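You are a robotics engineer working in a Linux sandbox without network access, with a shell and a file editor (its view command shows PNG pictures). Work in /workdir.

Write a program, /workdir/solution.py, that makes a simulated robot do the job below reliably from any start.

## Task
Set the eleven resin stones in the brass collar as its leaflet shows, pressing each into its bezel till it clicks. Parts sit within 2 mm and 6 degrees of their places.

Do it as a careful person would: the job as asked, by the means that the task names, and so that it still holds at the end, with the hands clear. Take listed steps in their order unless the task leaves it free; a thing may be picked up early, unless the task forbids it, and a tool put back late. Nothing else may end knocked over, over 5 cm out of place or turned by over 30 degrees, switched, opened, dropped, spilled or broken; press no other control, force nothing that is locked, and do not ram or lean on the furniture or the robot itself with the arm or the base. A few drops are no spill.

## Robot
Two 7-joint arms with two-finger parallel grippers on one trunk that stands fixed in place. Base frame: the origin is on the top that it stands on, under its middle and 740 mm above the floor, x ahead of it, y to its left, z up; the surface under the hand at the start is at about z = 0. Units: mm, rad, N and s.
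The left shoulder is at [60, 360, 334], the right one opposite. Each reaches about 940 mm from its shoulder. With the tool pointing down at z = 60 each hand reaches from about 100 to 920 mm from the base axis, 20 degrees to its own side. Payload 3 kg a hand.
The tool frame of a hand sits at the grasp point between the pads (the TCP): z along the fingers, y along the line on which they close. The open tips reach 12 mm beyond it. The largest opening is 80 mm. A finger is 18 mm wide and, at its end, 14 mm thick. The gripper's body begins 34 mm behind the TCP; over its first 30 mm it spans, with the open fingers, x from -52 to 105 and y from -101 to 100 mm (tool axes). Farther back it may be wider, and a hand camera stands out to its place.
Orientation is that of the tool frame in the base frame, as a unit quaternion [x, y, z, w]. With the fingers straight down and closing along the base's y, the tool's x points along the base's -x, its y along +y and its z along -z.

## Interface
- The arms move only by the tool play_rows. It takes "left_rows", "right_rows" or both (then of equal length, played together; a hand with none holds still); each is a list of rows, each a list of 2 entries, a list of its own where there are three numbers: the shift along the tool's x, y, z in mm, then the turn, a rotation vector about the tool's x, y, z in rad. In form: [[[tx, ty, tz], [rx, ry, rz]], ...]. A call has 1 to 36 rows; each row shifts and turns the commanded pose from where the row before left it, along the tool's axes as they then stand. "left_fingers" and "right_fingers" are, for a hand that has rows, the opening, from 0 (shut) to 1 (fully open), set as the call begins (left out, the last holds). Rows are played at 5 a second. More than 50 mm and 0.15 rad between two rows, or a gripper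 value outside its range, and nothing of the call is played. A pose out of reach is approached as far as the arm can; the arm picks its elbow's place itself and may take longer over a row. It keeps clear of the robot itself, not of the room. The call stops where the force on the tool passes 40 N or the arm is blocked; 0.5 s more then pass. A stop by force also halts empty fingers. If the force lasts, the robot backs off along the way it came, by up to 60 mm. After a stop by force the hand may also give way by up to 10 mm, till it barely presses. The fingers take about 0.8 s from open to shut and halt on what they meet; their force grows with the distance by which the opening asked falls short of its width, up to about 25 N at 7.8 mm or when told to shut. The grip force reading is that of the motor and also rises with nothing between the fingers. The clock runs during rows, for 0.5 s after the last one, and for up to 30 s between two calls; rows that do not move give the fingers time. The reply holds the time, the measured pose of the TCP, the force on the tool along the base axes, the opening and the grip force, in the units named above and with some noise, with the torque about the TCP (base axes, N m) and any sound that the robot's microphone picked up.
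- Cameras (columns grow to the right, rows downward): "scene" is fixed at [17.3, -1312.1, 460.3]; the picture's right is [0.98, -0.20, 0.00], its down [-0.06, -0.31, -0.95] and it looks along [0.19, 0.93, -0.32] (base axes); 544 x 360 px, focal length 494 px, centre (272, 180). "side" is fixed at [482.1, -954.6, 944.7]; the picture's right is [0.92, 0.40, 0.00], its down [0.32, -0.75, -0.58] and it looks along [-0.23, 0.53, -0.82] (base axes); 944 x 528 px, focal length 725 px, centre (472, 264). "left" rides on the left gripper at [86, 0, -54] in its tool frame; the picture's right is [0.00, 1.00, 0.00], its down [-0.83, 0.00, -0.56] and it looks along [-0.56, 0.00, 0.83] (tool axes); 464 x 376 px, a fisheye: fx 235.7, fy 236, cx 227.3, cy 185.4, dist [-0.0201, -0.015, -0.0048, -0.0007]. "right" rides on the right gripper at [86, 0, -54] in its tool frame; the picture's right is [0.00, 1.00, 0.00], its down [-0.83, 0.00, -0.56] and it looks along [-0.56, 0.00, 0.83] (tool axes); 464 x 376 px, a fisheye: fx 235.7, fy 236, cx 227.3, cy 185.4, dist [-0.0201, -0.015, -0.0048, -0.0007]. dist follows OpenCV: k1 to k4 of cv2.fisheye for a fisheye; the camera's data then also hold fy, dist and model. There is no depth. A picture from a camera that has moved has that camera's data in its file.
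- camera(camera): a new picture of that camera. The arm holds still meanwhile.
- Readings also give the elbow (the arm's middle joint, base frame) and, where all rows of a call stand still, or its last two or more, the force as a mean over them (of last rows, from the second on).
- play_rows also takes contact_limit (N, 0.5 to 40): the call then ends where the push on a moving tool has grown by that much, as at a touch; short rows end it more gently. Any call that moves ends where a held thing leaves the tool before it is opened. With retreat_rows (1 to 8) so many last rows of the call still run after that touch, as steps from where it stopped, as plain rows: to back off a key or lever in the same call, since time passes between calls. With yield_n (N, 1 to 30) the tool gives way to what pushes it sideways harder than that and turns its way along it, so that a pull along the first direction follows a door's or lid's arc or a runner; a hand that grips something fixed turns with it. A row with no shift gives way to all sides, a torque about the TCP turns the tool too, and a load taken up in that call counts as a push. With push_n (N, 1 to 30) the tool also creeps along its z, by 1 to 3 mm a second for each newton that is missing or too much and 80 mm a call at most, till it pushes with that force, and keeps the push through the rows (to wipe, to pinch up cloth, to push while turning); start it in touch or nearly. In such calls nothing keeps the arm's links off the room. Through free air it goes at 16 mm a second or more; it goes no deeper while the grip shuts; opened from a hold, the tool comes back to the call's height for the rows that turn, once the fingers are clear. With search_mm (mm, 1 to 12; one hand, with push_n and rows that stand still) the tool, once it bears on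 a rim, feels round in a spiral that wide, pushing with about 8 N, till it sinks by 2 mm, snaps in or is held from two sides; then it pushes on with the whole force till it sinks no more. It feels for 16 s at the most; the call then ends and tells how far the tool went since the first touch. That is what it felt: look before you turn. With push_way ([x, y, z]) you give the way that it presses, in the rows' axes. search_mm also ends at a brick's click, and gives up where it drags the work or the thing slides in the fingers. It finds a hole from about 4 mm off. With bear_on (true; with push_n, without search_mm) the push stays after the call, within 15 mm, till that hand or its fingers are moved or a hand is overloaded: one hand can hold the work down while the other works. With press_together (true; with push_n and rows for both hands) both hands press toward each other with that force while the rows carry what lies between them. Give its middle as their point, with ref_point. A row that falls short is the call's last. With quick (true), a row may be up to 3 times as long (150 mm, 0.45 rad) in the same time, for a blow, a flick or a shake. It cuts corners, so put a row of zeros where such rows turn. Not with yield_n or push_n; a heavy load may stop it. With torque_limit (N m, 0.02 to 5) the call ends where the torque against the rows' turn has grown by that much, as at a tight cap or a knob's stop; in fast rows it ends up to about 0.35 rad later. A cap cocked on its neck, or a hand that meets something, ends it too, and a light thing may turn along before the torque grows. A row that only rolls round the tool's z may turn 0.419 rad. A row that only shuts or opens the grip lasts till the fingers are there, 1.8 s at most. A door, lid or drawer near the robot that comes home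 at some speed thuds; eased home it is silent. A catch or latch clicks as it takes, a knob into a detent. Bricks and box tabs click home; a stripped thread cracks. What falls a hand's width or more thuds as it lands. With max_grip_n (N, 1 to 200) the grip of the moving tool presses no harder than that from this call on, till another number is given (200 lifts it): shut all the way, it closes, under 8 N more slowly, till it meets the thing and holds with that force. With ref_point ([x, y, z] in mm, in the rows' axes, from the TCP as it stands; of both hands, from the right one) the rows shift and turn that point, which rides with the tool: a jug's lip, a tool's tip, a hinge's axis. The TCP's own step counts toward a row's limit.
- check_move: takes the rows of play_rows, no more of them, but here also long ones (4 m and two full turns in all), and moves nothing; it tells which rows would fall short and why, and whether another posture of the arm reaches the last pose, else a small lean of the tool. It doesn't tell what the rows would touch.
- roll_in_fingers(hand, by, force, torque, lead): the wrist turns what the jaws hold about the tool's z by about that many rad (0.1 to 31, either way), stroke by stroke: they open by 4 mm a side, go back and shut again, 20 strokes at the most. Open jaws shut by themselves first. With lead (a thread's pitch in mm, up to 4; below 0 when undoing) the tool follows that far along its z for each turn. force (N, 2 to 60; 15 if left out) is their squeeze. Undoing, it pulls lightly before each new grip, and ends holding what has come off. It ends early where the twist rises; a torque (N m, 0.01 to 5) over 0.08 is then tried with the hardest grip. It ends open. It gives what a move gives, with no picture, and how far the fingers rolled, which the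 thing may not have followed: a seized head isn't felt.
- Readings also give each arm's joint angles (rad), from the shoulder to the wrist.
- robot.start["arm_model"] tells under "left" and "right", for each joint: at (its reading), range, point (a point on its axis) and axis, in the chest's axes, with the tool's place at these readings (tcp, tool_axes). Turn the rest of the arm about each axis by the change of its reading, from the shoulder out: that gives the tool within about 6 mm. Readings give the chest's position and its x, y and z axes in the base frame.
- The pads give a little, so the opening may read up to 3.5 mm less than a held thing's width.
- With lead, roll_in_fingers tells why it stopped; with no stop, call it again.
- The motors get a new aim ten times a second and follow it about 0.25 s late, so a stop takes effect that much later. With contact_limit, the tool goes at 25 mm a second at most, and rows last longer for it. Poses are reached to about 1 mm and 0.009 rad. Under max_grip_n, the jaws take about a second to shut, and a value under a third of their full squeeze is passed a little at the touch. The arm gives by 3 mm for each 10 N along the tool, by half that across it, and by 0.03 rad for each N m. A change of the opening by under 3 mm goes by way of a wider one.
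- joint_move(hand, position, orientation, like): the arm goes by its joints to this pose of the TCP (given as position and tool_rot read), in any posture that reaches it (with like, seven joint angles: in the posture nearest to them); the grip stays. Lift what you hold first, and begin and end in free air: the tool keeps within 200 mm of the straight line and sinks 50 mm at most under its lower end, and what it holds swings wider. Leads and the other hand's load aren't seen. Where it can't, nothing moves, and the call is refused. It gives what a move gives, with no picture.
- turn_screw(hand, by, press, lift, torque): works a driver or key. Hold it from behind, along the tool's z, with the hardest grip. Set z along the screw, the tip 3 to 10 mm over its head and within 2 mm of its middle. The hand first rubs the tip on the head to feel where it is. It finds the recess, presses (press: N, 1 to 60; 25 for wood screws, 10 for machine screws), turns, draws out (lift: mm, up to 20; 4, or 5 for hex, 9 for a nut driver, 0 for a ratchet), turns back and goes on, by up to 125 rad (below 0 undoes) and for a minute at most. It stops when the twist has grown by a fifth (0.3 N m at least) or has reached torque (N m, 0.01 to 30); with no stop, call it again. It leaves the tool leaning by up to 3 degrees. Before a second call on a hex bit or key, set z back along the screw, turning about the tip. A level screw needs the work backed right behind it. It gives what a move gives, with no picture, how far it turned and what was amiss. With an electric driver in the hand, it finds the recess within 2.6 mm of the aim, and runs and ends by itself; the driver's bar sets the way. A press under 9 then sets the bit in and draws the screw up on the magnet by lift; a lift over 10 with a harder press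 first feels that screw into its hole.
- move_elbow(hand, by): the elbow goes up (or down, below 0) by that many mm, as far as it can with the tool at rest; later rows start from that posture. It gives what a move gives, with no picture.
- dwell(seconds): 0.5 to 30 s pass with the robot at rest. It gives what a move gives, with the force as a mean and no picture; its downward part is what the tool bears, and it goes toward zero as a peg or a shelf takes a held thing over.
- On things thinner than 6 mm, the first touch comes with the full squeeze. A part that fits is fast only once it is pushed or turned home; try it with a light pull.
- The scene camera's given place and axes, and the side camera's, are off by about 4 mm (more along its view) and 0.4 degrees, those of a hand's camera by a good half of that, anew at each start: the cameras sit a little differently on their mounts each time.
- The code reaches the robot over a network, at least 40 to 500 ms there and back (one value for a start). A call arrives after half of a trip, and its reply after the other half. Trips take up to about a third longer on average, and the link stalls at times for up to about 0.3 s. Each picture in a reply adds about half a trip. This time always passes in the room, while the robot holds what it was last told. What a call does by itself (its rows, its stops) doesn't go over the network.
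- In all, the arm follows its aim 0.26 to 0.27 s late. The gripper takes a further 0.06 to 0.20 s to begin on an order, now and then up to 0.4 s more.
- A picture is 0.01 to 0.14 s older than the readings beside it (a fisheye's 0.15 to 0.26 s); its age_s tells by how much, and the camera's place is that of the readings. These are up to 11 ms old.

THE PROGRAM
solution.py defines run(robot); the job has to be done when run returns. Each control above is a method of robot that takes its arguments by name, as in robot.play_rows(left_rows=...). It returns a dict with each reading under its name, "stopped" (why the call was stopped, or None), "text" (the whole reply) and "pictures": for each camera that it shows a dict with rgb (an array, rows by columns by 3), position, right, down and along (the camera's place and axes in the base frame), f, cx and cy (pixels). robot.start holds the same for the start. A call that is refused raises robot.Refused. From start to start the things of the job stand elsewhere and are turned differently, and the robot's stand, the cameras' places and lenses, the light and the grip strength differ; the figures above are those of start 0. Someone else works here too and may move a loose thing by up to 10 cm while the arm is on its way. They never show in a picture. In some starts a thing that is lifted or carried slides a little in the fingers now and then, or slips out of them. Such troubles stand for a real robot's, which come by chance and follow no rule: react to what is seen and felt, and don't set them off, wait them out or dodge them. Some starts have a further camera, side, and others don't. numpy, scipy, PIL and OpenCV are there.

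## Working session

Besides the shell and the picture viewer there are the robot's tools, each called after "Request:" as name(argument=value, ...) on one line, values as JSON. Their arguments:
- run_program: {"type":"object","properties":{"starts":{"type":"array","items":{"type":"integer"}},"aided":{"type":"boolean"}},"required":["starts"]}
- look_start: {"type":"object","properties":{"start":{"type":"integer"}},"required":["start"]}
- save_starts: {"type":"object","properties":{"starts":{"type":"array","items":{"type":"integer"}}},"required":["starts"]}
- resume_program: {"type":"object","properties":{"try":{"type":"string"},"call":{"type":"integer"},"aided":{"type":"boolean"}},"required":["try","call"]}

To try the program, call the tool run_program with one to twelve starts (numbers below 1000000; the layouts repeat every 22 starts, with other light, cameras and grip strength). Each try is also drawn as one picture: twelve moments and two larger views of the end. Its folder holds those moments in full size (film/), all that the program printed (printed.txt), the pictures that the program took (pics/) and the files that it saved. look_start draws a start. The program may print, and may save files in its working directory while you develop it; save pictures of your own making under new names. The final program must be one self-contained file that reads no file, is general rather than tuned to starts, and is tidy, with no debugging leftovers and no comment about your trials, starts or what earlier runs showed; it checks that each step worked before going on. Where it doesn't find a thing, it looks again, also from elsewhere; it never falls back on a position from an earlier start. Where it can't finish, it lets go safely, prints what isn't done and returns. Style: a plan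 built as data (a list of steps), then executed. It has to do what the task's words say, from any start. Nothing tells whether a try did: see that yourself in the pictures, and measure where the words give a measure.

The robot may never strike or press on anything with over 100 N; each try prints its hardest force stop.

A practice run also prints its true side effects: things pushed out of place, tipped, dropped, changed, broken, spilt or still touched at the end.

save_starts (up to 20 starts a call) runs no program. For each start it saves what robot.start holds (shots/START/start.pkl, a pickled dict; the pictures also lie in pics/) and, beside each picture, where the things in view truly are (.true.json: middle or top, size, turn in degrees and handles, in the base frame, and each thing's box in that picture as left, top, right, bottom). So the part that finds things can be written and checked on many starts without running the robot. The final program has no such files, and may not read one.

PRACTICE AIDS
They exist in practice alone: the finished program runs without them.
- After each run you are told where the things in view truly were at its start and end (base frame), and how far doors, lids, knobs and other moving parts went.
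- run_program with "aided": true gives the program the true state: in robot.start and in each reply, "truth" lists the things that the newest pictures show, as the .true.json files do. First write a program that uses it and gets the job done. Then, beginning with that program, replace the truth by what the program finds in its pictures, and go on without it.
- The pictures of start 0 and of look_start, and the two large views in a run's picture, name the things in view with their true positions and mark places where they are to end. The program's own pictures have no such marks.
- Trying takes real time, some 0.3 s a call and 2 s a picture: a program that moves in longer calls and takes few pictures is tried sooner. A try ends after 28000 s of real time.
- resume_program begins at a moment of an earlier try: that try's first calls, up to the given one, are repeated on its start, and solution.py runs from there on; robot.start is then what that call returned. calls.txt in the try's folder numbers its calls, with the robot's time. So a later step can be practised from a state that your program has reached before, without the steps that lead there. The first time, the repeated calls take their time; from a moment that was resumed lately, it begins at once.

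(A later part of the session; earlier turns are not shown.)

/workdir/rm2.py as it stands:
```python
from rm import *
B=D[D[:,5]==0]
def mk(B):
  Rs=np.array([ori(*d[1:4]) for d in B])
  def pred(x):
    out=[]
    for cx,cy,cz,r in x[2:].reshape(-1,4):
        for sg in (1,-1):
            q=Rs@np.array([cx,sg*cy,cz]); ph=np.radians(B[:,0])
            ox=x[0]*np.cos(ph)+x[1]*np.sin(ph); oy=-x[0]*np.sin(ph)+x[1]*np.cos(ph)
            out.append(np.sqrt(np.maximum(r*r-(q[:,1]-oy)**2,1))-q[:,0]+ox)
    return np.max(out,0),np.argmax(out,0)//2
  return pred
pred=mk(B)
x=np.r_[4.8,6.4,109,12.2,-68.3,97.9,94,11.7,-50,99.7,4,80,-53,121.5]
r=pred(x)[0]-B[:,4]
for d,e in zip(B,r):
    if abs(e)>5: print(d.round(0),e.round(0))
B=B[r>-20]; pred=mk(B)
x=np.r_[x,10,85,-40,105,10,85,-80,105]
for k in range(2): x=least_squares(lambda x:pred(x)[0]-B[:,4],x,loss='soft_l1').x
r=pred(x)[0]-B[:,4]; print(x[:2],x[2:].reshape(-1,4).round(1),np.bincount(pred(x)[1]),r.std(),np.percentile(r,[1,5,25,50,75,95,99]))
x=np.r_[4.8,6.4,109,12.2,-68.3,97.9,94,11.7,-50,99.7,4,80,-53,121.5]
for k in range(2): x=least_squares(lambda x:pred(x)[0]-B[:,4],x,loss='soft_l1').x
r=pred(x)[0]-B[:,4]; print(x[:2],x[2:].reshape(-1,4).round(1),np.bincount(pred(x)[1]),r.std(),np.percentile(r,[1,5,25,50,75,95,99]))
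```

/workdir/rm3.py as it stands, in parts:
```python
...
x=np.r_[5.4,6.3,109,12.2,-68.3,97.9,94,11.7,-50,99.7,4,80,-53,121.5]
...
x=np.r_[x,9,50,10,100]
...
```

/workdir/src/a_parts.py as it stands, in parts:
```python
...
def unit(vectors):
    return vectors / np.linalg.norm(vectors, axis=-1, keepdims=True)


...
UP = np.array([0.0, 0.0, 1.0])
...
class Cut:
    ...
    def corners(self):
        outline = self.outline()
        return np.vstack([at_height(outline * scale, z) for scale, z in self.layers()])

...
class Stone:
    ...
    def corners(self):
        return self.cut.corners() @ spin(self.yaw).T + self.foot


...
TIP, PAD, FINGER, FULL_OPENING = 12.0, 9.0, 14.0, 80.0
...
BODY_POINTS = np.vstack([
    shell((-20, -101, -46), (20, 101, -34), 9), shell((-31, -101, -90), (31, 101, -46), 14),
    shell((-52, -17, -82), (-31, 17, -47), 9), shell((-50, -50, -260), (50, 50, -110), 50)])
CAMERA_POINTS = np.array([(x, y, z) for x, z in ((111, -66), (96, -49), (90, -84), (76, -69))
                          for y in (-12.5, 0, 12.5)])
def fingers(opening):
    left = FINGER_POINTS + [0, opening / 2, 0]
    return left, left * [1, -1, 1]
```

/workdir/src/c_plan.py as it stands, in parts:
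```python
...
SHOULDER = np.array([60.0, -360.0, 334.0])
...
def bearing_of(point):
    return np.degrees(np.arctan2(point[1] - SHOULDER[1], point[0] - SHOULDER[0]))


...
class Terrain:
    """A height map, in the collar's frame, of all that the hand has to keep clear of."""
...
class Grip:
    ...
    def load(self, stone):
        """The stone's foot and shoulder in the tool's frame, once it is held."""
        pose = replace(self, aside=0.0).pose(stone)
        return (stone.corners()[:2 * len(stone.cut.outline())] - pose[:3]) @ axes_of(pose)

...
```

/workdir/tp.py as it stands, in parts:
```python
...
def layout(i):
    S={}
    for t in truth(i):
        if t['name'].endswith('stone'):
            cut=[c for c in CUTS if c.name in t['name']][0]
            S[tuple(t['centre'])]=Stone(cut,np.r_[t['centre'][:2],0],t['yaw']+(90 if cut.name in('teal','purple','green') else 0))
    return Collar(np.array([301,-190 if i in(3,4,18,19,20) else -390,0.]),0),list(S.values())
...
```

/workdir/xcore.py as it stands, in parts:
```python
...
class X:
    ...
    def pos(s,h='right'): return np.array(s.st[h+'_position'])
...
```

View /workdir/start0/pics/000_side.png

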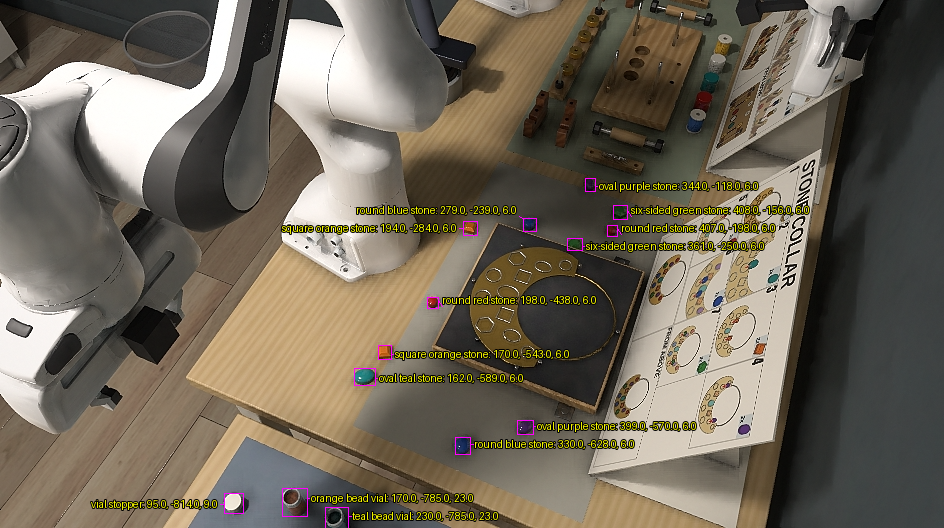

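```bash
cd /workdir && cat exp.py; cat tv.py; cat lib0.py; cat montage.py; ls runs; ls runs/011_start100 runs/011_start100/*| head -50; (time OMP_NUM_THREADS=1 python tp.py) 2>&1 | tail -40
```

```text
def run(robot):
    x=X(robot); x.park()
    p=x.pos()
    if p[1]<-700: x.go([330,-650,300],down(-20,15),tag=None)
    x.go([385,-300,300],down(0,25),rest=2); pic=x.pic(tag='high')
    T=pic['truth']; c=[t for t in T if t['name']=='brass collar'][0]['centre']; yc=c[1]
    def view(cam,yaw,pitch,tag):
        R=down(yaw,pitch); x.go(np.array(cam)-R.apply([86,0,-54]),R,rest=2,tag=tag); x.pic(tag=tag); print(x.st['right_joint angles'])
    view([320,yc+170,290],0,25,'side')
    view([320,yc-170,290],0,25,'side')
    view([310,yc-45,175],60,25,'c')
    view([290,yc,175],0,25,'c')
    view([310,yc+45,175],-60,25,'c')
    view([310,yc,190],0,45,'c')
    view([275,yc,150],0,5,'c')
    seen={}
    for p in x.pics:
        for t in p['truth']:
            if t['name'].endswith('stone'): seen[tuple(t['centre'])]=t
    S=[t for t in seen.values() if np.hypot(t['centre'][0]-60,t['centre'][1]+360)>215 and t['centre'][0]<405]
    S.sort(key=lambda t:t['centre'][1])
    for t in S[::1][:7]:
        s=np.array(t['centre']); b=np.degrees(np.arctan2(s[1]+360,s[0]-60))
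        R=down(b*.5,25); x.go(s*[1,1,0]+[0,0,19]+R.apply([0,0,-48]),R,rest=2,tag='hover',right_fingers=.45); x.pic(tag='hover')
    x.go(x.pos()+[0,0,40],tag=None)
    x.save()
import pickle,glob,time,sys,collections
exec(open('src/a_parts.py').read()+open('src/b_vision.py').read())
np.set_printoptions(suppress=True,linewidth=200)
E=collections.defaultdict(list); ims=[]
for d in sorted(glob.glob('runs/011_*')):
    log,pics=pickle.load(open(d+'/log.pkl','rb')); t0=time.time()
    yc=[t for t in pics[0]['truth'] if t['name']=='brass collar'][0]['centre'][1]
    S=[Shot(p,pose_of(p['tcp'],p['quat']),p['gap'],np.zeros(6)) for p in pics]
    c0=spot_collar(S[0]); t1=time.time()
    c1,_,n1=fit_collar(S[:1],c0,(4,3,2))
    c,m,n=fit_collar(S[3:6]+S[1:3],c1,(7,5,3,2),np.zeros(6)); t2=time.time()
    off=c.origin-[301,yc,0]; miss=[];fp=[]
    for k,(s,p) in enumerate(zip(S,pics)):
        s.remount(m); F=find_stones(s,c); T=[t for t in p['truth'] if t['name'].endswith('stone')]
        for f in F:
            ts=[t for t in T if f.cut.name in t['name'] and np.hypot(*(f.foot-off-t['centre'])[:2])<15]
            if not ts: fp.append((k,f.cut.name,*c.to_own(f.foot)[:2].round().astype(int).tolist(),round(float(f.match),2))); continue
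            t=ts[0]; dy=wrap(f.yaw-t['yaw']-(90 if f.cut.name in('teal','purple','green') else 0),f.cut.period) if f.cut.period else 0
            near=np.linalg.norm(s.origin-f.foot)<155 and k>7
            E[(near,f.cut.name)].append([*(f.foot-off-t['centre'])[:2],dy,f.match])
        if k in(1,2):
            for t in T:
                if (t['centre'][1]>yc)==(k==1) and not any(f.cut.name in t['name'] and np.hypot(*(f.foot-off-t['centre'])[:2])<8 for f in F): miss.append((t['name'].split()[1],t['centre'][:2]))
    print(d[-3:],c0.origin[:2].round(),c0.yaw,c.origin[:2].round(1),round(c.yaw,2),m.round(1),round(n1),round(n),'t %.1f %.1f %.1f'%(t1-t0,t2-t1,time.time()-t2),'miss',miss,'fp',fp)
    if len(ims)<4: s=S[[4,9][len(ims)%2]]; ims.append((s.rgb[...,::-1]*(.4+.6*s.free[...,None])).clip(0,255).astype(np.uint8))
for k,e in sorted(E.items()):
    e=np.array(e); print(k,len(e),'mean',e.mean(0).round(2),'std',e.std(0).round(2),'max',abs(e[:,:3]).max(0).round(1),'match',np.percentile(e[:,3],[0,10,50]).round(2))
from montage import montage; montage(ims,'v/a.png',4)
import numpy as np, cv2, json, glob, pickle
from scipy.spatial.transform import Rotation as Rot
def project(pic, P):
    P=np.asarray(P,float)
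    M=np.array([pic['right'],pic['down'],pic['along']])
    c=(P-np.array(pic['position']))@M.T
    if pic.get('model')=='fisheye':
        r=np.hypot(c[...,0],c[...,1])+1e-9
        th=np.arctan2(r,c[...,2]); k=pic['dist']
        td=th*(1+k[0]*th**2+k[1]*th**4+k[2]*th**6+k[3]*th**8)
        return np.stack([pic['cx']+pic['f']*td*c[...,0]/r, pic['cy']+pic['fy']*td*c[...,1]/r],-1)
    return np.stack([pic['cx']+pic['f']*c[...,0]/c[...,2], pic['cy']+pic['f']*c[...,1]/c[...,2]],-1)
def rectify(pic, x0,x1,y0,y1,z,s):
    xs=x1-(np.arange(int((x1-x0)*s))+.5)/s; ys=y1-(np.arange(int((y1-y0)*s))+.5)/s
    X,Y=np.meshgrid(xs,ys,indexing='ij')
    uv=project(pic,np.stack([X,Y,np.full_like(X,z)],-1)).astype(np.float32)
    return cv2.remap(pic['rgb'],uv[...,0],uv[...,1],cv2.INTER_CUBIC)
def truth(i):
    t={}
    for f in glob.glob(f'shots/{i}/pics/*.true.json'):
        for th in json.load(open(f))['things']:
            t[(th['name'],tuple(th['centre']))]=th
    return list(t.values())
import sys, cv2, numpy as np
def montage(files, out, cols, scale=1.0, labels=True):
    ims=[cv2.imread(f) if isinstance(f,str) else f for f in files]
    if scale!=1: ims=[cv2.resize(i,None,fx=scale,fy=scale,interpolation=cv2.INTER_CUBIC if scale>1 else cv2.INTER_AREA) for i in ims]
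    h=max(i.shape[0] for i in ims); w=max(i.shape[1] for i in ims)
    rows=(len(ims)+cols-1)//cols
    M=np.zeros((rows*h,cols*w,3),np.uint8)
    for k,i in enumerate(ims):
        r,c=divmod(k,cols); M[r*h:r*h+i.shape[0],c*w:c*w+i.shape[1]]=i
        if labels and isinstance(files[k],str): cv2.putText(M,files[k][-28:],(c*w+3,r*h+12),0,0.4,(0,255,255),1)
    cv2.imwrite(out,M)
if __name__=='__main__':
    montage(sys.argv[4:],sys.argv[1],int(sys.argv[2]),float(sys.argv[3]))
003_start1
004_start1
005_start1
006_start1
007_start1
008_start1
009_start1
010_start1
011_start100
011_start101
011_start102
011_start103
011_start104
011_start105
011_start106
011_start107
011_start113
011_start114
011_start116
011_start118
runs/011_start100/calls.txt
runs/011_start100/film.png
runs/011_start100/log.pkl
runs/011_start100/printed.txt
runs/011_start100/solution.py

runs/011_start100:
calls.txt
film
film.png
log.pkl
pics
printed.txt
solution.py

runs/011_start100/film:
00_0s.png
01_7s.png
02_7s.png
03_15s.png
04_21s.png
05_21s.png
06_27s.png
07_27s.png
08_32s.png
09_39s.png
10_39s.png
11_44s.png

runs/011_start100/pics:
000_left.json
000_left.png
000_right.json
000_right.png
000_scene.json
000_scene.png
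000_side.json
000_side.png
006_right.json
006_right.png
008_right.json
008_right.png
011_right.json
011_right.png
013_right.json
013_right.png
016_right.json
016_right.png
018_right.json
018_right.png
middle teal ['-', '0/4', '0/4', '0/4', '0/4']; left orange ['0/0', '90/4', '90/4', '90/4', '90/4']; right orange ['-90/4', '-90/4', '-90/4', '-90/4', '-90/4']; left purple ['-', '-', '0/2', '0/4', '0/4']; right purple ['-', '-', '0/2', '0/4', '0/4']; left red ['40/4', '40/4', '40/4', '-10/4', '-10/4']; right red ['-40/4', '-40/4', '-40/4', '-40/4', '-40/4']; left blue ['-', '-', '0/4', '0/4', '0/4']; right blue ['-', '-', '-10/4', '-10/4', '-10/4']; left green ['-', '-30/4', '-30/4', '-30/4', '-30/4']; right green ['-', '30/4', '30/4', '30/4', '30/4']; 
middle teal ['0/4', '0/4', '0/4', '0/4', '0/4']; left orange ['90/4', '90/4', '90/4', '90/4', '90/4']; right orange ['90/4', '90/4', '90/4', '90/4', '90/4']; left purple ['-', '-', '0/2', '0/4', '0/4']; right purple ['-', '-', '0/2', '0/4', '0/4']; left red ['40/4', '40/4', '40/4', '40/4', '40/4']; right red ['-40/4', '-40/4', '-40/4', '20/4', '20/4']; left blue ['20/4', '20/4', '20/4', '20/4', '20/4']; right blue ['20/4', '30/4', '30/4', '30/4', '30/4']; left green ['90/4', '90/4', '90/4', '90/4', '90/4']; right green ['30/2', '30/4', '30/4', '30/4', '30/4']; 
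0 5s or(194,-284) a-36 p35 r0 s-13 l1 sk-10 m4 | gr(361,-250) a57 p0 r0 s0 l1 sk10 m2
1 20s pu(286,-254) a63 p48 r0 s0 l1 sk-20 m1 | bl(208,-350) NONE
2 3s or(138,-252) a-48 p48 r0 s-13 l1 sk10 m4
3 17s te(411,-441) a63 p10 r0 s0 l1 sk0 m4 | or(170,-250) a15 p40 r0 s0 l1 sk0 m2 | re(167,-350) NONE | bl(195,-294) a-50 p35 r0 s-13 l1 sk0 m4
4 8s te(414,-412) a36 p25 r0 s0 l1 sk-20 m4 | pu(400,-340) a49 p20 r0 s0 l1 sk-10 m4 | pu(110,-81) a25 p-15 r0 s0 l1 sk0 m4 | re(162,-257) a41 p35 r0 s15 l1 sk0 m4
5 6s or(218,-504) a60 p25 r0 s13 l1 sk-10 m4 | pu(161,-197) a-57 p30 r0 s0 l1 sk40 m4 | bl(156,-248) a3 p44 r0 s0 l1 sk0 m4
6 14s or(147,-230) a-40 p35 r0 s0 l1 sk10 m4 | bl(180,-349) NONE
7 16s te(415,-643) a75 p25 r0 s-13 l1 sk-10 m4 | or(135,-258) a-23 p48 r0 s-27 l1 sk-10 m1 | re(254,-524) a-51 p-15 r0 s-14 l0 sk0 m4
8 22s or(148,-276) a-39 p48 r0 s-28 l1 sk0 m1 | pu(364,-245) a-85 p20 r0 s0 l1 sk-40 m4 | bl(185,-333) NONE
9 26s or(180,-284) a-47 p35 r0 s-27 l1 sk-10 m1 | pu(168,-203) a-60 p30 r0 s0 l1 sk20 m4 | bl(216,-326) NONE
10 9s te(349,-643) a89 p25 r0 s0 l1 sk10 m4 | pu(349,-528) a-61 p40 r0 s0 l1 sk40 m2 | pu(154,-223) a33 p35 r0 s0 l1 sk-40 m4
11 2s 
12 13s or(177,-351) NONE | or(216,-497) a49 p25 r0 s0 l1 sk-10 m2 | pu(116,-207) a6 p35 r0 s0 l1 sk-40 m4 | re(470,-174) a-24 p-15 r0 s0 l1 sk0 m4
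13 9s re(148,-433) a36 p48 r0 s29 l1 sk0 m4
14 14s re(221,-485) a40 p20 r0 s29 l1 sk0 m4 | re(429,-132) a-56 p25 r0 s29 l1 sk0 m4
15 24s or(141,-225) a-14 p40 r0 s0 l1 sk0 m4 | bl(167,-337) NONE | gr(395,-252) NONE
16 8s or(283,-253) a-101 p20 r0 s-14 l0 sk0 m1 | pu(256,-100) a46 p0 r0 s0 l1 sk-20 m4
17 12s or(261,-245) a74 p35 r0 s0 l1 sk-10 m2 | pu(264,-527) a-52 p44 r0 s0 l1 sk20 m1 | pu(205,-134) a-100 p30 r0 s0 l1 sk-20 m4 | bl(218,-279) a-23 p35 r0 s0 l0 sk0 m4
18 13s or(195,-320) NONE | pu(140,-24) a-38 p25 r0 s0 l1 sk-60 m4 | re(180,-277) a43 p40 r0 s0 l1 sk0 m2 | gr(368,-43) a33 p25 r0 s0 l1 sk10 m4 | gr(284,84) a27 p10 r0 s0 l1 sk0 m4
19 23s te(382,-444) a57 p30 r0 s0 l1 sk10 m4 | pu(161,44) a2 p30 r0 s0 l1 sk-30 m4 | re(107,-257) NONE | bl(182,-284) a33 p44 r0 s0 l1 sk0 m1
20 5s or(171,-270) a-10 p44 r0 s-28 l1 sk0 m4 | pu(428,-377) a26 p20 r0 s0 l1 sk-10 m4 | pu(200,63) a26 p25 r0 s0 l1 sk-30 m4
21 4s pu(340,-248) a70 p30 r0 s0 l1 sk-10 m4 | gr(439,-200) a-14 p20 r0 s0 l1 sk-10 m4

real	4m39.021s
user	4m30.032s
sys	0m1.952s
```

```bash
cd /workdir && sed -n '/^def run/,$p' runs/010_start1/solution.py; python -c "
import pickle,collections
d=pickle.load(open('runs/010_start1/reach.pkl','rb'))
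print(type(d),len(d)); print(d[0]); print(d[50])
import re
c=collections.Counter(re.sub(r'[-\d.]+','N',str(x[-1]))[:260] for x in d)
for k,v in c.most_common(12): print(v,k)
"; cat rm3.py
```

```text
def run(robot):
    x=X(robot); x.park()
    x.go([380,-360,200],down(0,20),tag=None)
    x.go([340,-360,120],down(0,40),right_fingers=1.0)
    print(x.st['right_joint angles'])
    def check(poses):
        p0,R0=x.cmd['right']; rows=[]
        for p,R in poses:
            p=np.array(p,float); rows.append([list(R0.inv().apply(p-p0)),list((R0.inv()*R).as_rotvec())]); p0,R0=p,R
        return robot.check_move(right_rows=rows)['text']
    rng=np.random.default_rng(0); out=[]
    B=np.array([60,-360,20.])
    for i in range(700):
        phi=rng.uniform(-70,75); a=rng.uniform(-85,85); p=rng.uniform(20,56); ro=rng.uniform(-20,20)*(i%2)
        u=np.array([np.cos(np.radians(phi)),np.sin(np.radians(phi)),0]); R=ori(phi+a,p,ro)
        t=check([(B+u*290,R),(B+u*70,R)])
        out.append((phi,a,p,ro,t))
    pickle.dump(out,open('reach.pkl','wb'))
    for o in out[:12]: print(np.round(o[:4]),o[4])
<class 'list'> 700
(22.35944466161088, -39.13625866014205, 21.47504686170301, -0.0, 'right hand would fall short: row 2 (row 2: joint 4 at its end (1 is at the shoulder); short by 96.0 mm and 0.0 rad; no clear posture reaches the last pose from here)')
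(-23.646162739013576, -53.123688326276564, 44.210958821007296, -0.0, "right hand would fall short: row 2 (row 2: the arm would meet the robot's body; short by 64.0 mm and 0.0 rad; no clear posture reaches the last pose from here)")
577 right hand would fall short: row N (row N: the arm would meet the robot's body; short by N mm and N rad; no clear posture reaches the last pose from here)
116 right hand would fall short: row N (row N: joint N at its end (N is at the shoulder); short by N mm and N rad; no clear posture reaches the last pose from here)
3 right hand would fall short: row N, N (row N: the arm would meet the robot's body; short by N mm and N rad; no clear posture reaches the last pose from here)
2 right hand would fall short: row N (row N: joint N, N at its end (N is at the shoulder); short by N mm and N rad; no clear posture reaches the last pose from here)
2 right hand would fall short: row N (row N: the arm would meet the robot's body; short by N mm and N rad; no clear posture reaches the last pose from here; it does with the tool turned by [N, N, N] rad about the base axes)
from rm2 import *
B=D[D[:,5]==0]; pred=mk(B)
x=np.r_[5.4,6.3,109,12.2,-68.3,97.9,94,11.7,-50,99.7,4,80,-53,121.5]
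B=B[pred(x)[0]-B[:,4]>-50]; pred=mk(B)
x=np.r_[x,9,50,10,100]
for k in range(2): x=least_squares(lambda x:pred(x)[0]-B[:,4],x,loss='cauchy').x
r=pred(x)[0]-B[:,4]; print(x[:2],x[2:].reshape(-1,4).round(1),np.bincount(pred(x)[1]),r.std(),np.percentile(r,[1,5,25,50,75,95,99]))
for d,e,k in zip(B,r,pred(x)[1]):
    if abs(e)>4: print(d.round(0),e.round(0),k)
```

```bash
cd /workdir && cat > rake.py <<'EOF'
from tp import *
def axes_many(P): return Rotation.from_euler("ZXY", np.c_[P[:,3],P[:,5],P[:,4]+180], degrees=True).as_matrix()
def span_many(pos,A):
    along=A[:,:,2]; fl=pos-207*along-SHOULDER; h=unit((pos-SHOULDER)*[1,1,0]); w=fl-88*h
    for _ in range(4):
        sp=np.linalg.norm(w,axis=1,keepdims=True); way=w/sp
        bend=np.arccos(np.clip((sp**2+393**2-327**2)/(2*393*sp),-1,1))+.21
        fo=way*np.cos(bend)-unit(UP-way*way[:,2:])*np.sin(bend)
        w=fl-88*unit(fo-along*(fo*along).sum(1,keepdims=True))
    return np.linalg.norm(w,axis=1)
BP=np.vstack([BODY_POINTS,CAMERA_POINTS]).astype(np.float32)
def gaps(T,pts,m):
    own=pts-T.collar.origin.astype(np.float32)
    c=np.clip(np.round(own[...,:2]-T.CORNER).astype(int),0,np.subtract(T.SIZE,1))
    return (own[...,2]-T.grown[m][c[...,0],c[...,1]]).min(-1)
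def ok_many(T,pos,A,opening,m=2,body_r=99,fin_r=92):
    ok=span_many(pos,A)>215
    for pts,r,mm,least in ((np.vstack(fingers(opening)).astype(np.float32),fin_r,m,.3),(BP,body_r,4,2.)):
        idx=np.flatnonzero(ok)
        for ch in np.array_split(idx,max(1,len(idx)//1500)):
            if not len(ch): continue
            W=pts@A[ch].transpose(0,2,1).astype(np.float32)+pos[ch,None].astype(np.float32)
            g=np.hypot(W[...,0]-66,W[...,1]+354).min(1)>r
            ok[ch]=g&(gaps(T,W,mm)>least)
    return ok
def rakes(s,T,L=30,h=4):
    out=[]
    G=np.array(list(itertools.product(np.arange(-100,101,10.),(0,10,20,25,30,35,40,44,48,52),(-20,-15,-10,-5,0,5,10,15,20))))
    P=np.c_[np.zeros((len(G),3)),G]; P[:,3]+=bearing_of(s.foot); A=axes_many(P)
    for opening,side,face in itertools.product((0,80),(1,-1),('in','out')):
        if opening==0 and face=='in': continue
        way=unit(A[:,:,1]*[1,1,0])*side*(1 if face=='out' else -1)
        for back in (0,5):
            pt=np.array([-PAD+back,side*(opening/2+(FINGER if face=='out' else 0)),TIP])
            start=s.foot+h*UP+back*np.sin(np.radians(G[:,1:2]))*UP-way*(s.cut.a+2)-A@pt
            ok=np.ones(len(G),bool); got=np.zeros(len(G))
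            for rise in (0,10,20,35):
                i=np.flatnonzero(ok); ok[i]=ok_many(T,start[i]-A[i,:,2]*rise/ -A[i,2:,2],A[i],opening)
            for d in range(8,73,8):
                i=np.flatnonzero(ok)
                if not len(i): break
                ok[i]=ok_many(T,start[i]+way[i]*d,A[i],opening)
                cor=(s.corners()[:60]+0)[None]+way[i,None]*(d-2)
                ok[i]&=gaps(T,cor,2)>-.5
                got[ok]=d
            for k in np.flatnonzero(got>=16): out.append((got[k],opening,side,face,back,*G[k],*(s.foot+way[k]*(got[k]-2))[:2].round()))
    return out
if __name__=='__main__':
  for i,xy in ((1,(208,-350)),(3,(167,-350)),(6,(180,-349)),(8,(185,-333)),(9,(216,-326)),(12,(177,-351)),(15,(167,-337)),(15,(395,-252)),(18,(195,-320)),(19,(107,-257))):
    c,S=layout(i); s=min(S,key=lambda q:np.hypot(*(q.foot[:2]-xy))); T=Terrain(c,[q for q in S if q is not s]); t0=time.time()
    R=rakes(s,T); print(i,s.cut.name,xy,len(R),'%.1fs'%(time.time()-t0))
    best={}
    for r in sorted(R,key=lambda r:(-r[0],abs(r[7]))):
        d=int(round(np.degrees(np.arctan2(r[-1]-xy[1],r[-2]-xy[0]))/30)*30); best.setdefault(d,r)
    for d,r in sorted(best.items()): print('   ',d,[x if isinstance(x,str) else int(x) for x in r])
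EOF
OMP_NUM_THREADS=1 python rake.py
```

```text
1 blue (208, -350) 35 1.8s
    -150 [32, 80, -1, 'out', 0, -50, 35, 10, 186, -371]
    -120 [40, 80, -1, 'out', 5, -40, 35, 10, 186, -381]
    90 [16, 80, 1, 'out', 5, 10, 35, -10, 205, -336]
    120 [32, 80, 1, 'out', 0, 30, 40, -15, 191, -325]
    150 [32, 80, 1, 'out', 0, 50, 44, -20, 184, -332]
3 red (167, -350) 1 0.2s
    120 [16, 80, 1, 'out', 5, 10, 52, 0, 163, -336]
6 blue (180, -349) 0 0.3s
8 blue (185, -333) 13 0.4s
    -120 [24, 80, -1, 'out', 0, -30, 35, 0, 178, -354]
    -90 [24, 80, -1, 'out', 0, -20, 40, 0, 182, -355]
    150 [16, 80, 1, 'out', 0, 40, 44, -15, 174, -324]
9 blue (216, -326) 44 0.7s
    -120 [40, 80, -1, 'out', 0, -30, 30, 0, 204, -362]
    -90 [72, 80, 1, 'in', 5, -10, 35, -5, 219, -396]
    -60 [16, 80, -1, 'out', 5, 10, 35, 5, 221, -339]
    60 [24, 80, -1, 'in', 0, -30, 30, 0, 223, -305]
    90 [72, 80, -1, 'in', 0, -10, 35, 5, 213, -256]
    120 [24, 80, 1, 'out', 0, 10, 35, -15, 208, -306]
12 orange (177, -351) 0 0.3s
15 blue (167, -337) 0 0.3s
15 green (395, -252) 11 1.7s
    30 [16, 80, -1, 'in', 0, -80, 0, 10, 407, -245]
    180 [72, 0, 1, 'out', 5, 70, 25, -15, 325, -249]
18 orange (195, -320) 237 0.7s
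    -120 [40, 80, -1, 'out', 0, -50, 48, 15, 174, -352]
    -90 [72, 80, 1, 'in', 0, -10, 48, 0, 203, -390]
    -60 [72, 80, 1, 'in', 0, 20, 40, 0, 237, -376]
    -30 [72, 80, 1, 'in', 0, 30, 35, 0, 246, -368]
    60 [32, 80, -1, 'in', 0, -50, 48, 15, 212, -295]
    90 [32, 80, 1, 'out', 0, -30, 52, 0, 202, -291]
    120 [24, 80, 1, 'out', 0, 0, 44, 0, 189, -299]
    150 [40, 80, 1, 'out', 0, 40, 44, -10, 163, -299]
19 red (107, -257) 40 0.4s
    -180 [16, 80, 1, 'out', 5, 30, 40, 0, 93, -258]
    -150 [16, 0, 1, 'out', 5, 40, 52, 5, 94, -261]
    -60 [16, 80, -1, 'out', 0, -30, 52, 0, 115, -268]
    -30 [24, 80, -1, 'out', 0, -10, 52, 0, 125, -269]
    150 [16, 80, 1, 'out', 5, 10, 52, -5, 93, -253]
    180 [24, 80, 1, 'out', 5, 20, 52, -5, 85, -255]
```

```bash
cd /workdir && sed -e 's/ok=span_many(pos,A)>215/ok=np.ones(len(pos),bool)/' -e 's/np.arange(-100,101,10.),(0,10,20,25,30,35,40,44,48,52),(-20,-15,-10,-5,0,5,10,15,20)/np.arange(-180,180,10.),(-20,-15,-10,0,10,20,25,30,35,40,44,48,52),(-25,-20,-15,-10,-5,0,5,10,15,20,25)/' -e 's/pt=np.array(\[-PAD+back,side\*(opening\/2+(FINGER if face==.out. else 0)),TIP\])/pt=np.array([-PAD+back,side*(opening\/2+(FINGER if face=="out" else 0)),TIP])*np.c_[np.where(G[:,1]<0,-1,1),np.ones((len(G),2))]/' -e 's/-A@pt/-np.einsum("nij,nj->ni",A,pt)/' -e 's/back\*np.sin(np.radians(G\[:,1:2\]))/back*abs(np.sin(np.radians(G[:,1:2])))/' rake.py > rake2.py && OMP_NUM_THREADS=1 python rake2.py
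```

```text
1 blue (208, -350) 514 7.6s
    -150 [32, 80, -1, 'out', 0, -50, 35, 10, 186, -371]
    -120 [72, 0, 1, 'out', 5, 160, -20, 0, 189, -417]
    -90 [72, 0, 1, 'out', 0, -180, -20, 0, 213, -420]
    -60 [32, 0, 1, 'out', 5, -160, -20, 0, 220, -377]
    60 [56, 0, -1, 'out', 5, 160, -20, 0, 223, -298]
    90 [72, 0, -1, 'out', 0, -180, -20, 0, 203, -280]
    120 [72, 0, -1, 'out', 5, -160, -20, 0, 180, -286]
    150 [32, 80, 1, 'out', 0, 50, 44, -20, 184, -332]
3 red (167, -350) 1 1.5s
    120 [16, 80, 1, 'out', 5, 10, 52, 0, 163, -336]
6 blue (180, -349) 1 3.2s
    -120 [16, 80, -1, 'out', 5, -30, 30, 0, 174, -362]
8 blue (185, -333) 21 5.1s
    -120 [24, 80, -1, 'out', 0, -30, 35, 0, 178, -354]
    -90 [24, 80, 1, 'out', 5, 160, -20, 0, 182, -355]
    150 [16, 80, 1, 'out', 0, 40, 44, -15, 174, -324]
9 blue (216, -326) 776 2.7s
    -120 [72, 80, 1, 'out', 0, 140, -20, -10, 183, -388]
    -90 [72, 0, 1, 'out', 0, 160, -20, 0, 207, -395]
    -60 [16, 0, 1, 'out', 5, -170, -20, 0, 221, -339]
    60 [24, 0, -1, 'out', 0, 150, -20, 0, 223, -305]
    90 [72, 0, -1, 'out', 0, 170, -20, 0, 213, -256]
    120 [32, 80, 1, 'in', 0, -170, -20, 0, 205, -298]
12 orange (177, -351) 0 2.4s
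15 blue (167, -337) 0 1.7s
15 green (395, -252) 109 5.3s
    30 [16, 80, -1, 'in', 0, -80, 0, 10, 407, -245]
    150 [56, 80, 1, 'out', 0, 50, -20, -15, 345, -232]
    180 [72, 0, 1, 'out', 0, 60, -20, -15, 327, -237]
18 orange (195, -320) 470 5.2s
    -120 [40, 80, -1, 'out', 0, -50, 48, 15, 174, -352]
    -90 [72, 80, 1, 'in', 0, -10, 48, 0, 203, -390]
    -60 [72, 80, 1, 'in', 0, 20, 40, 0, 237, -376]
    -30 [72, 80, 1, 'in', 0, 30, 30, 0, 246, -368]
    60 [32, 80, -1, 'in', 0, -50, 48, 15, 212, -295]
    90 [72, 80, 1, 'in', 5, 150, -20, -15, 211, -252]
    120 [24, 80, 1, 'out', 0, 0, 44, 0, 189, -299]
    150 [40, 80, 1, 'out', 0, 40, 44, -10, 163, -299]
19 red (107, -257) 40 1.7s
    -180 [16, 80, 1, 'out', 5, 30, 40, 0, 93, -258]
    -150 [16, 0, 1, 'out', 5, 40, 52, 5, 94, -261]
    -60 [16, 80, -1, 'out', 0, -30, 52, 0, 115, -268]
    -30 [24, 80, -1, 'out', 0, -10, 52, 0, 125, -269]
    150 [16, 80, 1, 'out', 5, 10, 52, -5, 93, -253]
    180 [24, 80, 1, 'out', 5, 20, 52, -5, 85, -255]
```

```bash
cd /workdir && cat > rake3.py <<'EOF'
from rake import *
def touch(s,T,h,off,**kw):
    "max outward reach of a finger's lower corner placed at stone+off, any orientation"
    G=np.array(list(itertools.product(np.arange(-100,101,5.),np.arange(20,60,2.5),np.arange(-24,25,3.))))
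    P=np.c_[np.zeros((len(G),3)),G]; P[:,3]+=bearing_of(s.foot); A=axes_many(P); out=[]
    for opening,side,y in itertools.product((0,80),(1,-1),(0,14)):
        pt=np.array([-PAD,side*(opening/2+y),TIP]); pos=s.foot+off+h*UP-A@pt
        ok=ok_many(T,pos,A,opening,**kw)
        out+=[(opening,side,y,*g) for g in G[ok]]
    return out
for i,xy in ((3,(167,-350)),(6,(180,-349)),(8,(185,-333)),(12,(177,-351)),(15,(167,-337)),(19,(107,-257))):
    c,S=layout(i); s=min(S,key=lambda q:np.hypot(*(q.foot[:2]-xy))); T=Terrain(c,[q for q in S if q is not s])
    print(i,xy,s.cut.name,s.yaw,[(q.cut.name,*q.foot[:2].tolist()) for q in S if 0<np.linalg.norm(q.foot-s.foot)<130])
    for h in (4,7,10,12.5):
        r=[touch(s,T,h,np.array([dx,0,0])) for dx in (-10,0,10)]
        print('  ',h,[len(x) for x in r],[[int(v) for v in x[len(x)//k]] for x in r[1:2] if x for k in (2,10)])
EOF
OMP_NUM_THREADS=1 python rake3.py
```

```text
3 (167, -350) red -81.0 [('orange', 170.0, -250.0), ('blue', 195.0, -294.0)]
   4 [0, 11, 378] [[80, 1, 14, 35, 52, 0], [80, 1, 14, 30, 52, 0]]
   7 [0, 24, 706] [[80, 1, 14, 35, 52, -3], [80, 1, 14, 25, 57, -3]]
   10 [0, 40, 1062] [[80, 1, 14, 35, 52, -3], [0, 1, 14, 30, 47, 15]]
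   12.5 [0, 64, 1421] [[80, 1, 14, 30, 55, -3], [0, 1, 14, 15, 57, 9]]
6 (180, -349) blue -100.0 [('orange', 147.0, -230.0)]
   4 [0, 1, 19] [[80, -1, 14, -35, 37, 6], [80, -1, 14, -35, 37, 6]]
   7 [2, 12, 73] [[80, -1, 14, -30, 40, 6], [80, 1, 14, 40, 47, -15]]
   10 [7, 40, 185] [[80, -1, 14, -30, 35, -3], [80, 1, 14, 30, 42, -9]]
   12.5 [22, 99, 359] [[80, -1, 14, -35, 42, 3], [80, 1, 14, 20, 42, -6]]
8 (185, -333) blue -86.0 [('orange', 148.0, -276.0)]
   4 [13, 53, 165] [[80, -1, 14, -30, 35, 3], [80, 1, 14, 40, 42, -15]]
   7 [35, 122, 315] [[80, -1, 14, -35, 37, -3], [80, 1, 14, 35, 47, -18]]
   10 [82, 231, 565] [[80, -1, 14, -45, 42, 15], [80, 1, 14, 30, 45, -15]]
   12.5 [179, 428, 957] [[80, -1, 0, -25, 47, 6], [80, 1, 14, 10, 42, -3]]
12 (177, -351) orange -55.0 []
   4 [0, 0, 8] []
   7 [0, 3, 34] [[80, -1, 14, -30, 37, 3], [80, -1, 14, -35, 40, 6]]
   10 [0, 15, 102] [[80, -1, 14, -30, 40, 3], [80, 1, 14, 30, 40, -6]]
   12.5 [0, 58, 230] [[80, -1, 14, -30, 35, -6], [80, 1, 14, 25, 42, -6]]
15 (167, -337) blue -88.0 [('orange', 141.0, -225.0)]
   4 [0, 0, 13] []
   7 [0, 0, 38] []
   10 [0, 0, 87] []
   12.5 [0, 3, 172] [[80, -1, 14, -40, 52, 12], [80, 1, 14, 35, 52, -12]]
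19 (107, -257) red -68.0 [('blue', 182.0, -284.0)]
   4 [71, 335, 670] [[80, -1, 0, 5, 57, 9], [80, 1, 14, 5, 57, -6]]
   7 [136, 586, 1231] [[80, 1, 14, 45, 55, -3], [0, -1, 0, 5, 57, 0]]
   10 [206, 823, 1705] [[80, 1, 14, 25, 55, -12], [0, 1, 14, 25, 57, 3]]
   12.5 [280, 1017, 2069] [[80, 1, 14, 25, 55, -15], [0, 1, 14, 25, 52, 12]]
```

```bash
cd /workdir && cat rm.py rm2.py; OMP_NUM_THREADS=1 python rm3.py | tail -50
```

```text
import pickle,re,numpy as np
from scipy.spatial.transform import Rotation as Rot
from scipy.optimize import least_squares
np.set_printoptions(suppress=True,linewidth=200)
def ori(yaw,pitch,roll):
    return (Rot.from_euler('ZX',[yaw,roll],degrees=True)*Rot.from_quat([0,1,0,0])*Rot.from_euler('y',pitch,degrees=True)).as_matrix()
D=[]
import collections; C=collections.Counter()
for phi,a,p,ro,t in pickle.load(open('runs/010_start1/reach.pkl','rb')):
    m=re.findall(r'row (\d): (.*?); short by ([\d.]+) mm and ([\d.]+) rad',t)
    C[tuple((k[0],k[1][:22]) for k in m)]+=1
    if len(m)==1 and m[0][0]=='2': D.append((phi,a,p,ro,70+float(m[0][2]),'joint' in m[0][1],float(m[0][3])))
print(C); D=np.array(D)
def span(P,R,n=6):
    z=R[:,2]; W=P-207*z; S=np.array([0,0,334.]); J=W-88*np.array([1,0,0])
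    for i in range(n):
        v=J-S; d=np.linalg.norm(v); e=v/d; up=np.array([0,0,1.])-e*e[2]; up/=np.linalg.norm(up)
        g=np.arccos(np.clip((392.8**2+d*d-326.6**2)/(2*392.8*d),-1,1))+np.arctan2(82.5,384)
        a5=e*np.cos(g)-up*np.sin(g); u=a5-z*(a5@z); u/=np.linalg.norm(u); J=W-88*u
    return np.linalg.norm(J-S)
def simple(P,R):
    z=R[:,2]; W=P-207*z-[0,0,334]; u=W*[1,1,0]; u=u-z*(u@z); u/=np.linalg.norm(u); return np.linalg.norm(W-88*u), np.linalg.norm(W)
if __name__=='__main__':
  J=D[D[:,5]==1]
  for d in J[np.argsort(J[:,2])][::4]:
    P=np.array([d[4],0,20]); R=ori(d[1],d[2],d[3]); print(d.round(0),round(span(P,R)),np.round(simple(P,R)))
  B=D[D[:,5]==0]
  Rs=np.array([ori(*d[1:4]) for d in B])
  def pred(x):
    # radius at which each sphere touches a cylinder
    out=[]
    for cx,cy,cz,r in x[2:].reshape(-1,4):
        for sg in (1,-1):
            q=Rs@np.array([cx,sg*cy,cz]); ph=np.radians(B[:,0])
            ox=x[0]*np.cos(ph)+x[1]*np.sin(ph); oy=-x[0]*np.sin(ph)+x[1]*np.cos(ph)
            out.append(np.sqrt(np.maximum(r*r-(q[:,1]-oy)**2,1))-q[:,0]+ox)
    return np.max(out,0),np.argmax(out,0)//2
  x=np.r_[0,0,105,5,-62,108,92,5,-50,108,0,85,-50,108,0,45,0,90,0,85,-100,108]
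  for k in range(2): x=least_squares(lambda x:pred(x)[0]-B[:,4],x,loss='soft_l1').x
  r=pred(x)[0]-B[:,4]; print(x[:2],x[2:].reshape(-1,4).round(1),np.bincount(pred(x)[1]),r.std(),np.percentile(r,[1,5,25,50,75,95,99]))
from rm import *
B=D[D[:,5]==0]
def mk(B):
  Rs=np.array([ori(*d[1:4]) for d in B])
  def pred(x):
    out=[]
    for cx,cy,cz,r in x[2:].reshape(-1,4):
        for sg in (1,-1):
            q=Rs@np.array([cx,sg*cy,cz]); ph=np.radians(B[:,0])
            ox=x[0]*np.cos(ph)+x[1]*np.sin(ph); oy=-x[0]*np.sin(ph)+x[1]*np.cos(ph)
            out.append(np.sqrt(np.maximum(r*r-(q[:,1]-oy)**2,1))-q[:,0]+ox)
    return np.max(out,0),np.argmax(out,0)//2
  return pred
pred=mk(B)
x=np.r_[4.8,6.4,109,12.2,-68.3,97.9,94,11.7,-50,99.7,4,80,-53,121.5]
r=pred(x)[0]-B[:,4]
for d,e in zip(B,r):
    if abs(e)>5: print(d.round(0),e.round(0))
B=B[r>-20]; pred=mk(B)
x=np.r_[x,10,85,-40,105,10,85,-80,105]
for k in range(2): x=least_squares(lambda x:pred(x)[0]-B[:,4],x,loss='soft_l1').x
r=pred(x)[0]-B[:,4]; print(x[:2],x[2:].reshape(-1,4).round(1),np.bincount(pred(x)[1]),r.std(),np.percentile(r,[1,5,25,50,75,95,99]))
x=np.r_[4.8,6.4,109,12.2,-68.3,97.9,94,11.7,-50,99.7,4,80,-53,121.5]
for k in range(2): x=least_squares(lambda x:pred(x)[0]-B[:,4],x,loss='soft_l1').x
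r=pred(x)[0]-B[:,4]; print(x[:2],x[2:].reshape(-1,4).round(1),np.bincount(pred(x)[1]),r.std(),np.percentile(r,[1,5,25,50,75,95,99]))
 [ 10.   85.  -80.  105. ]] [126 201 236] 2.665677897375391 [-12.64714116  -4.76409384  -1.05785465   0.05499212   0.93493141   2.60696854   4.51213426]
[5.43304179 6.31138391] [[108.7  12.2 -67.7  97.5]
 [ 91.1  12.4 -47.5  99.3]
 [ -4.7  69.2 -58.4 135.1]] [125 202 236] 2.666077991372967 [-12.6502536   -4.74846234  -1.05463926   0.05574309   0.93714476   2.60319254   4.50912401]
[5.62663961 6.40991893] [[109.9  12.6 -67.8  96. ]
 [ 94.6  11.4 -50.1  98.8]
 [  7.5  84.6 -50.7 114.6]
 [-42.   20.1 -24.5 153.8]] [105 200 209  57] 2.513148198500234 [-10.98976538  -4.79747613  -1.13189203  -0.04315519   0.69518691   2.02020095   3.84487349]
[-10.  40.  46.  17. 145.   0.   0.] -13.0 3
[-53.  39.  53.   0. 121.   0.   0.] 5.0 3
[-32. -44.  52. -11. 137.   0.   0.] -9.0 3
[-11.  70.  22.   0. 200.   0.   0.] -11.0 2
[-41.  52.  38.  20. 148.   0.   0.] -9.0 2
[ 60.  14.  21.   8. 189.   0.   0.] -12.0 0
[ 16.  33.  25.  -0. 177.   0.   0.] -13.0 0
[-36.  42.  43.   9. 136.   0.   0.] -7.0 3
[-64. -52.  54. -13. 141.   0.   0.] -10.0 3
[ 49.  31.  50.  10. 133.   0.   0.] -4.0 3
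[  7. -46.  48. -13. 144.   0.   0.] -9.0 3
[-69. -54.  35.  -0. 142.   0.   0.] -5.0 2
[ 59.   2.  26.  -0. 179.   0.   0.] -5.0 0
[ -7. -34.  55.  -5. 122.   0.   0.] 4.0 3
[-37. -79.  26.   0. 194.   0.   0.] -6.0 2
[ 41. -29.  51. -20. 136.   0.   0.] -8.0 3
[ -5.  51.  50.  11. 146.   0.   0.] -4.0 3
[-35. -81.  44.  -0. 187.   0.   0.] -5.0 2
[-67. -45.  51.  -6. 129.   0.   0.] -6.0 3
[ -0. -52.  30. -18. 146.   0.   0.] -4.0 2
[-17. -52.  45. -20. 147.   0.   0.] -12.0 3
[-68. -61.  49.  -0. 145.   0.   0.] -6.0 2
[ 61. -42.  56.  -0. 132.   0.   0.] 5.0 3
[ 15.  33.  53.   4. 125.   0.   0.] 5.0 3
[-59.  35.  53.  16. 133.   0.   0.] -9.0 3
[-48. -35.  55. -18. 131.   0.   0.] -10.0 3
[-21. -43.  53.  -0. 122.   0.   0.] 6.0 3
[ 55.  36.  25.  -0. 178.   0.   0.] -14.0 0
[-66. -60.  49.   7. 143.   0.   0.] -6.0 2
[-69.  44.  43.   0. 130.   0.   0.] -5.0 1
[ 24. -51.  33. -20. 150.   0.   0.] -9.0 2
[-38.  37.  24.  20. 135.   0.   0.] -5.0 2
[ 60.  52.  25.   0. 181.   0.   0.] -20.0 2
[-65. -21.  51. -15. 115.   0.   0.] -6.0 3
[ 59.   9.  23.   0. 186.   0.   0.] -6.0 0
[ 28. -39.  27.  -0. 164.   0.   0.] -5.0 0
[ 59. -52.  44. -18. 153.   0.   0.] -10.0 3
[  6. -31.  23.   0. 175.   0.   0.] -5.0 0
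[-33. -80.  53. -18. 168.   0.   0.] -6.0 2
[-33. -85.  31. -10. 188.   0.   0.] -4.0 2
[-22. -84.  32.   0. 198.   0.   0.] -5.0 2
[-29.  74.  27.   0. 194.   0.   0.] -5.0 2
```

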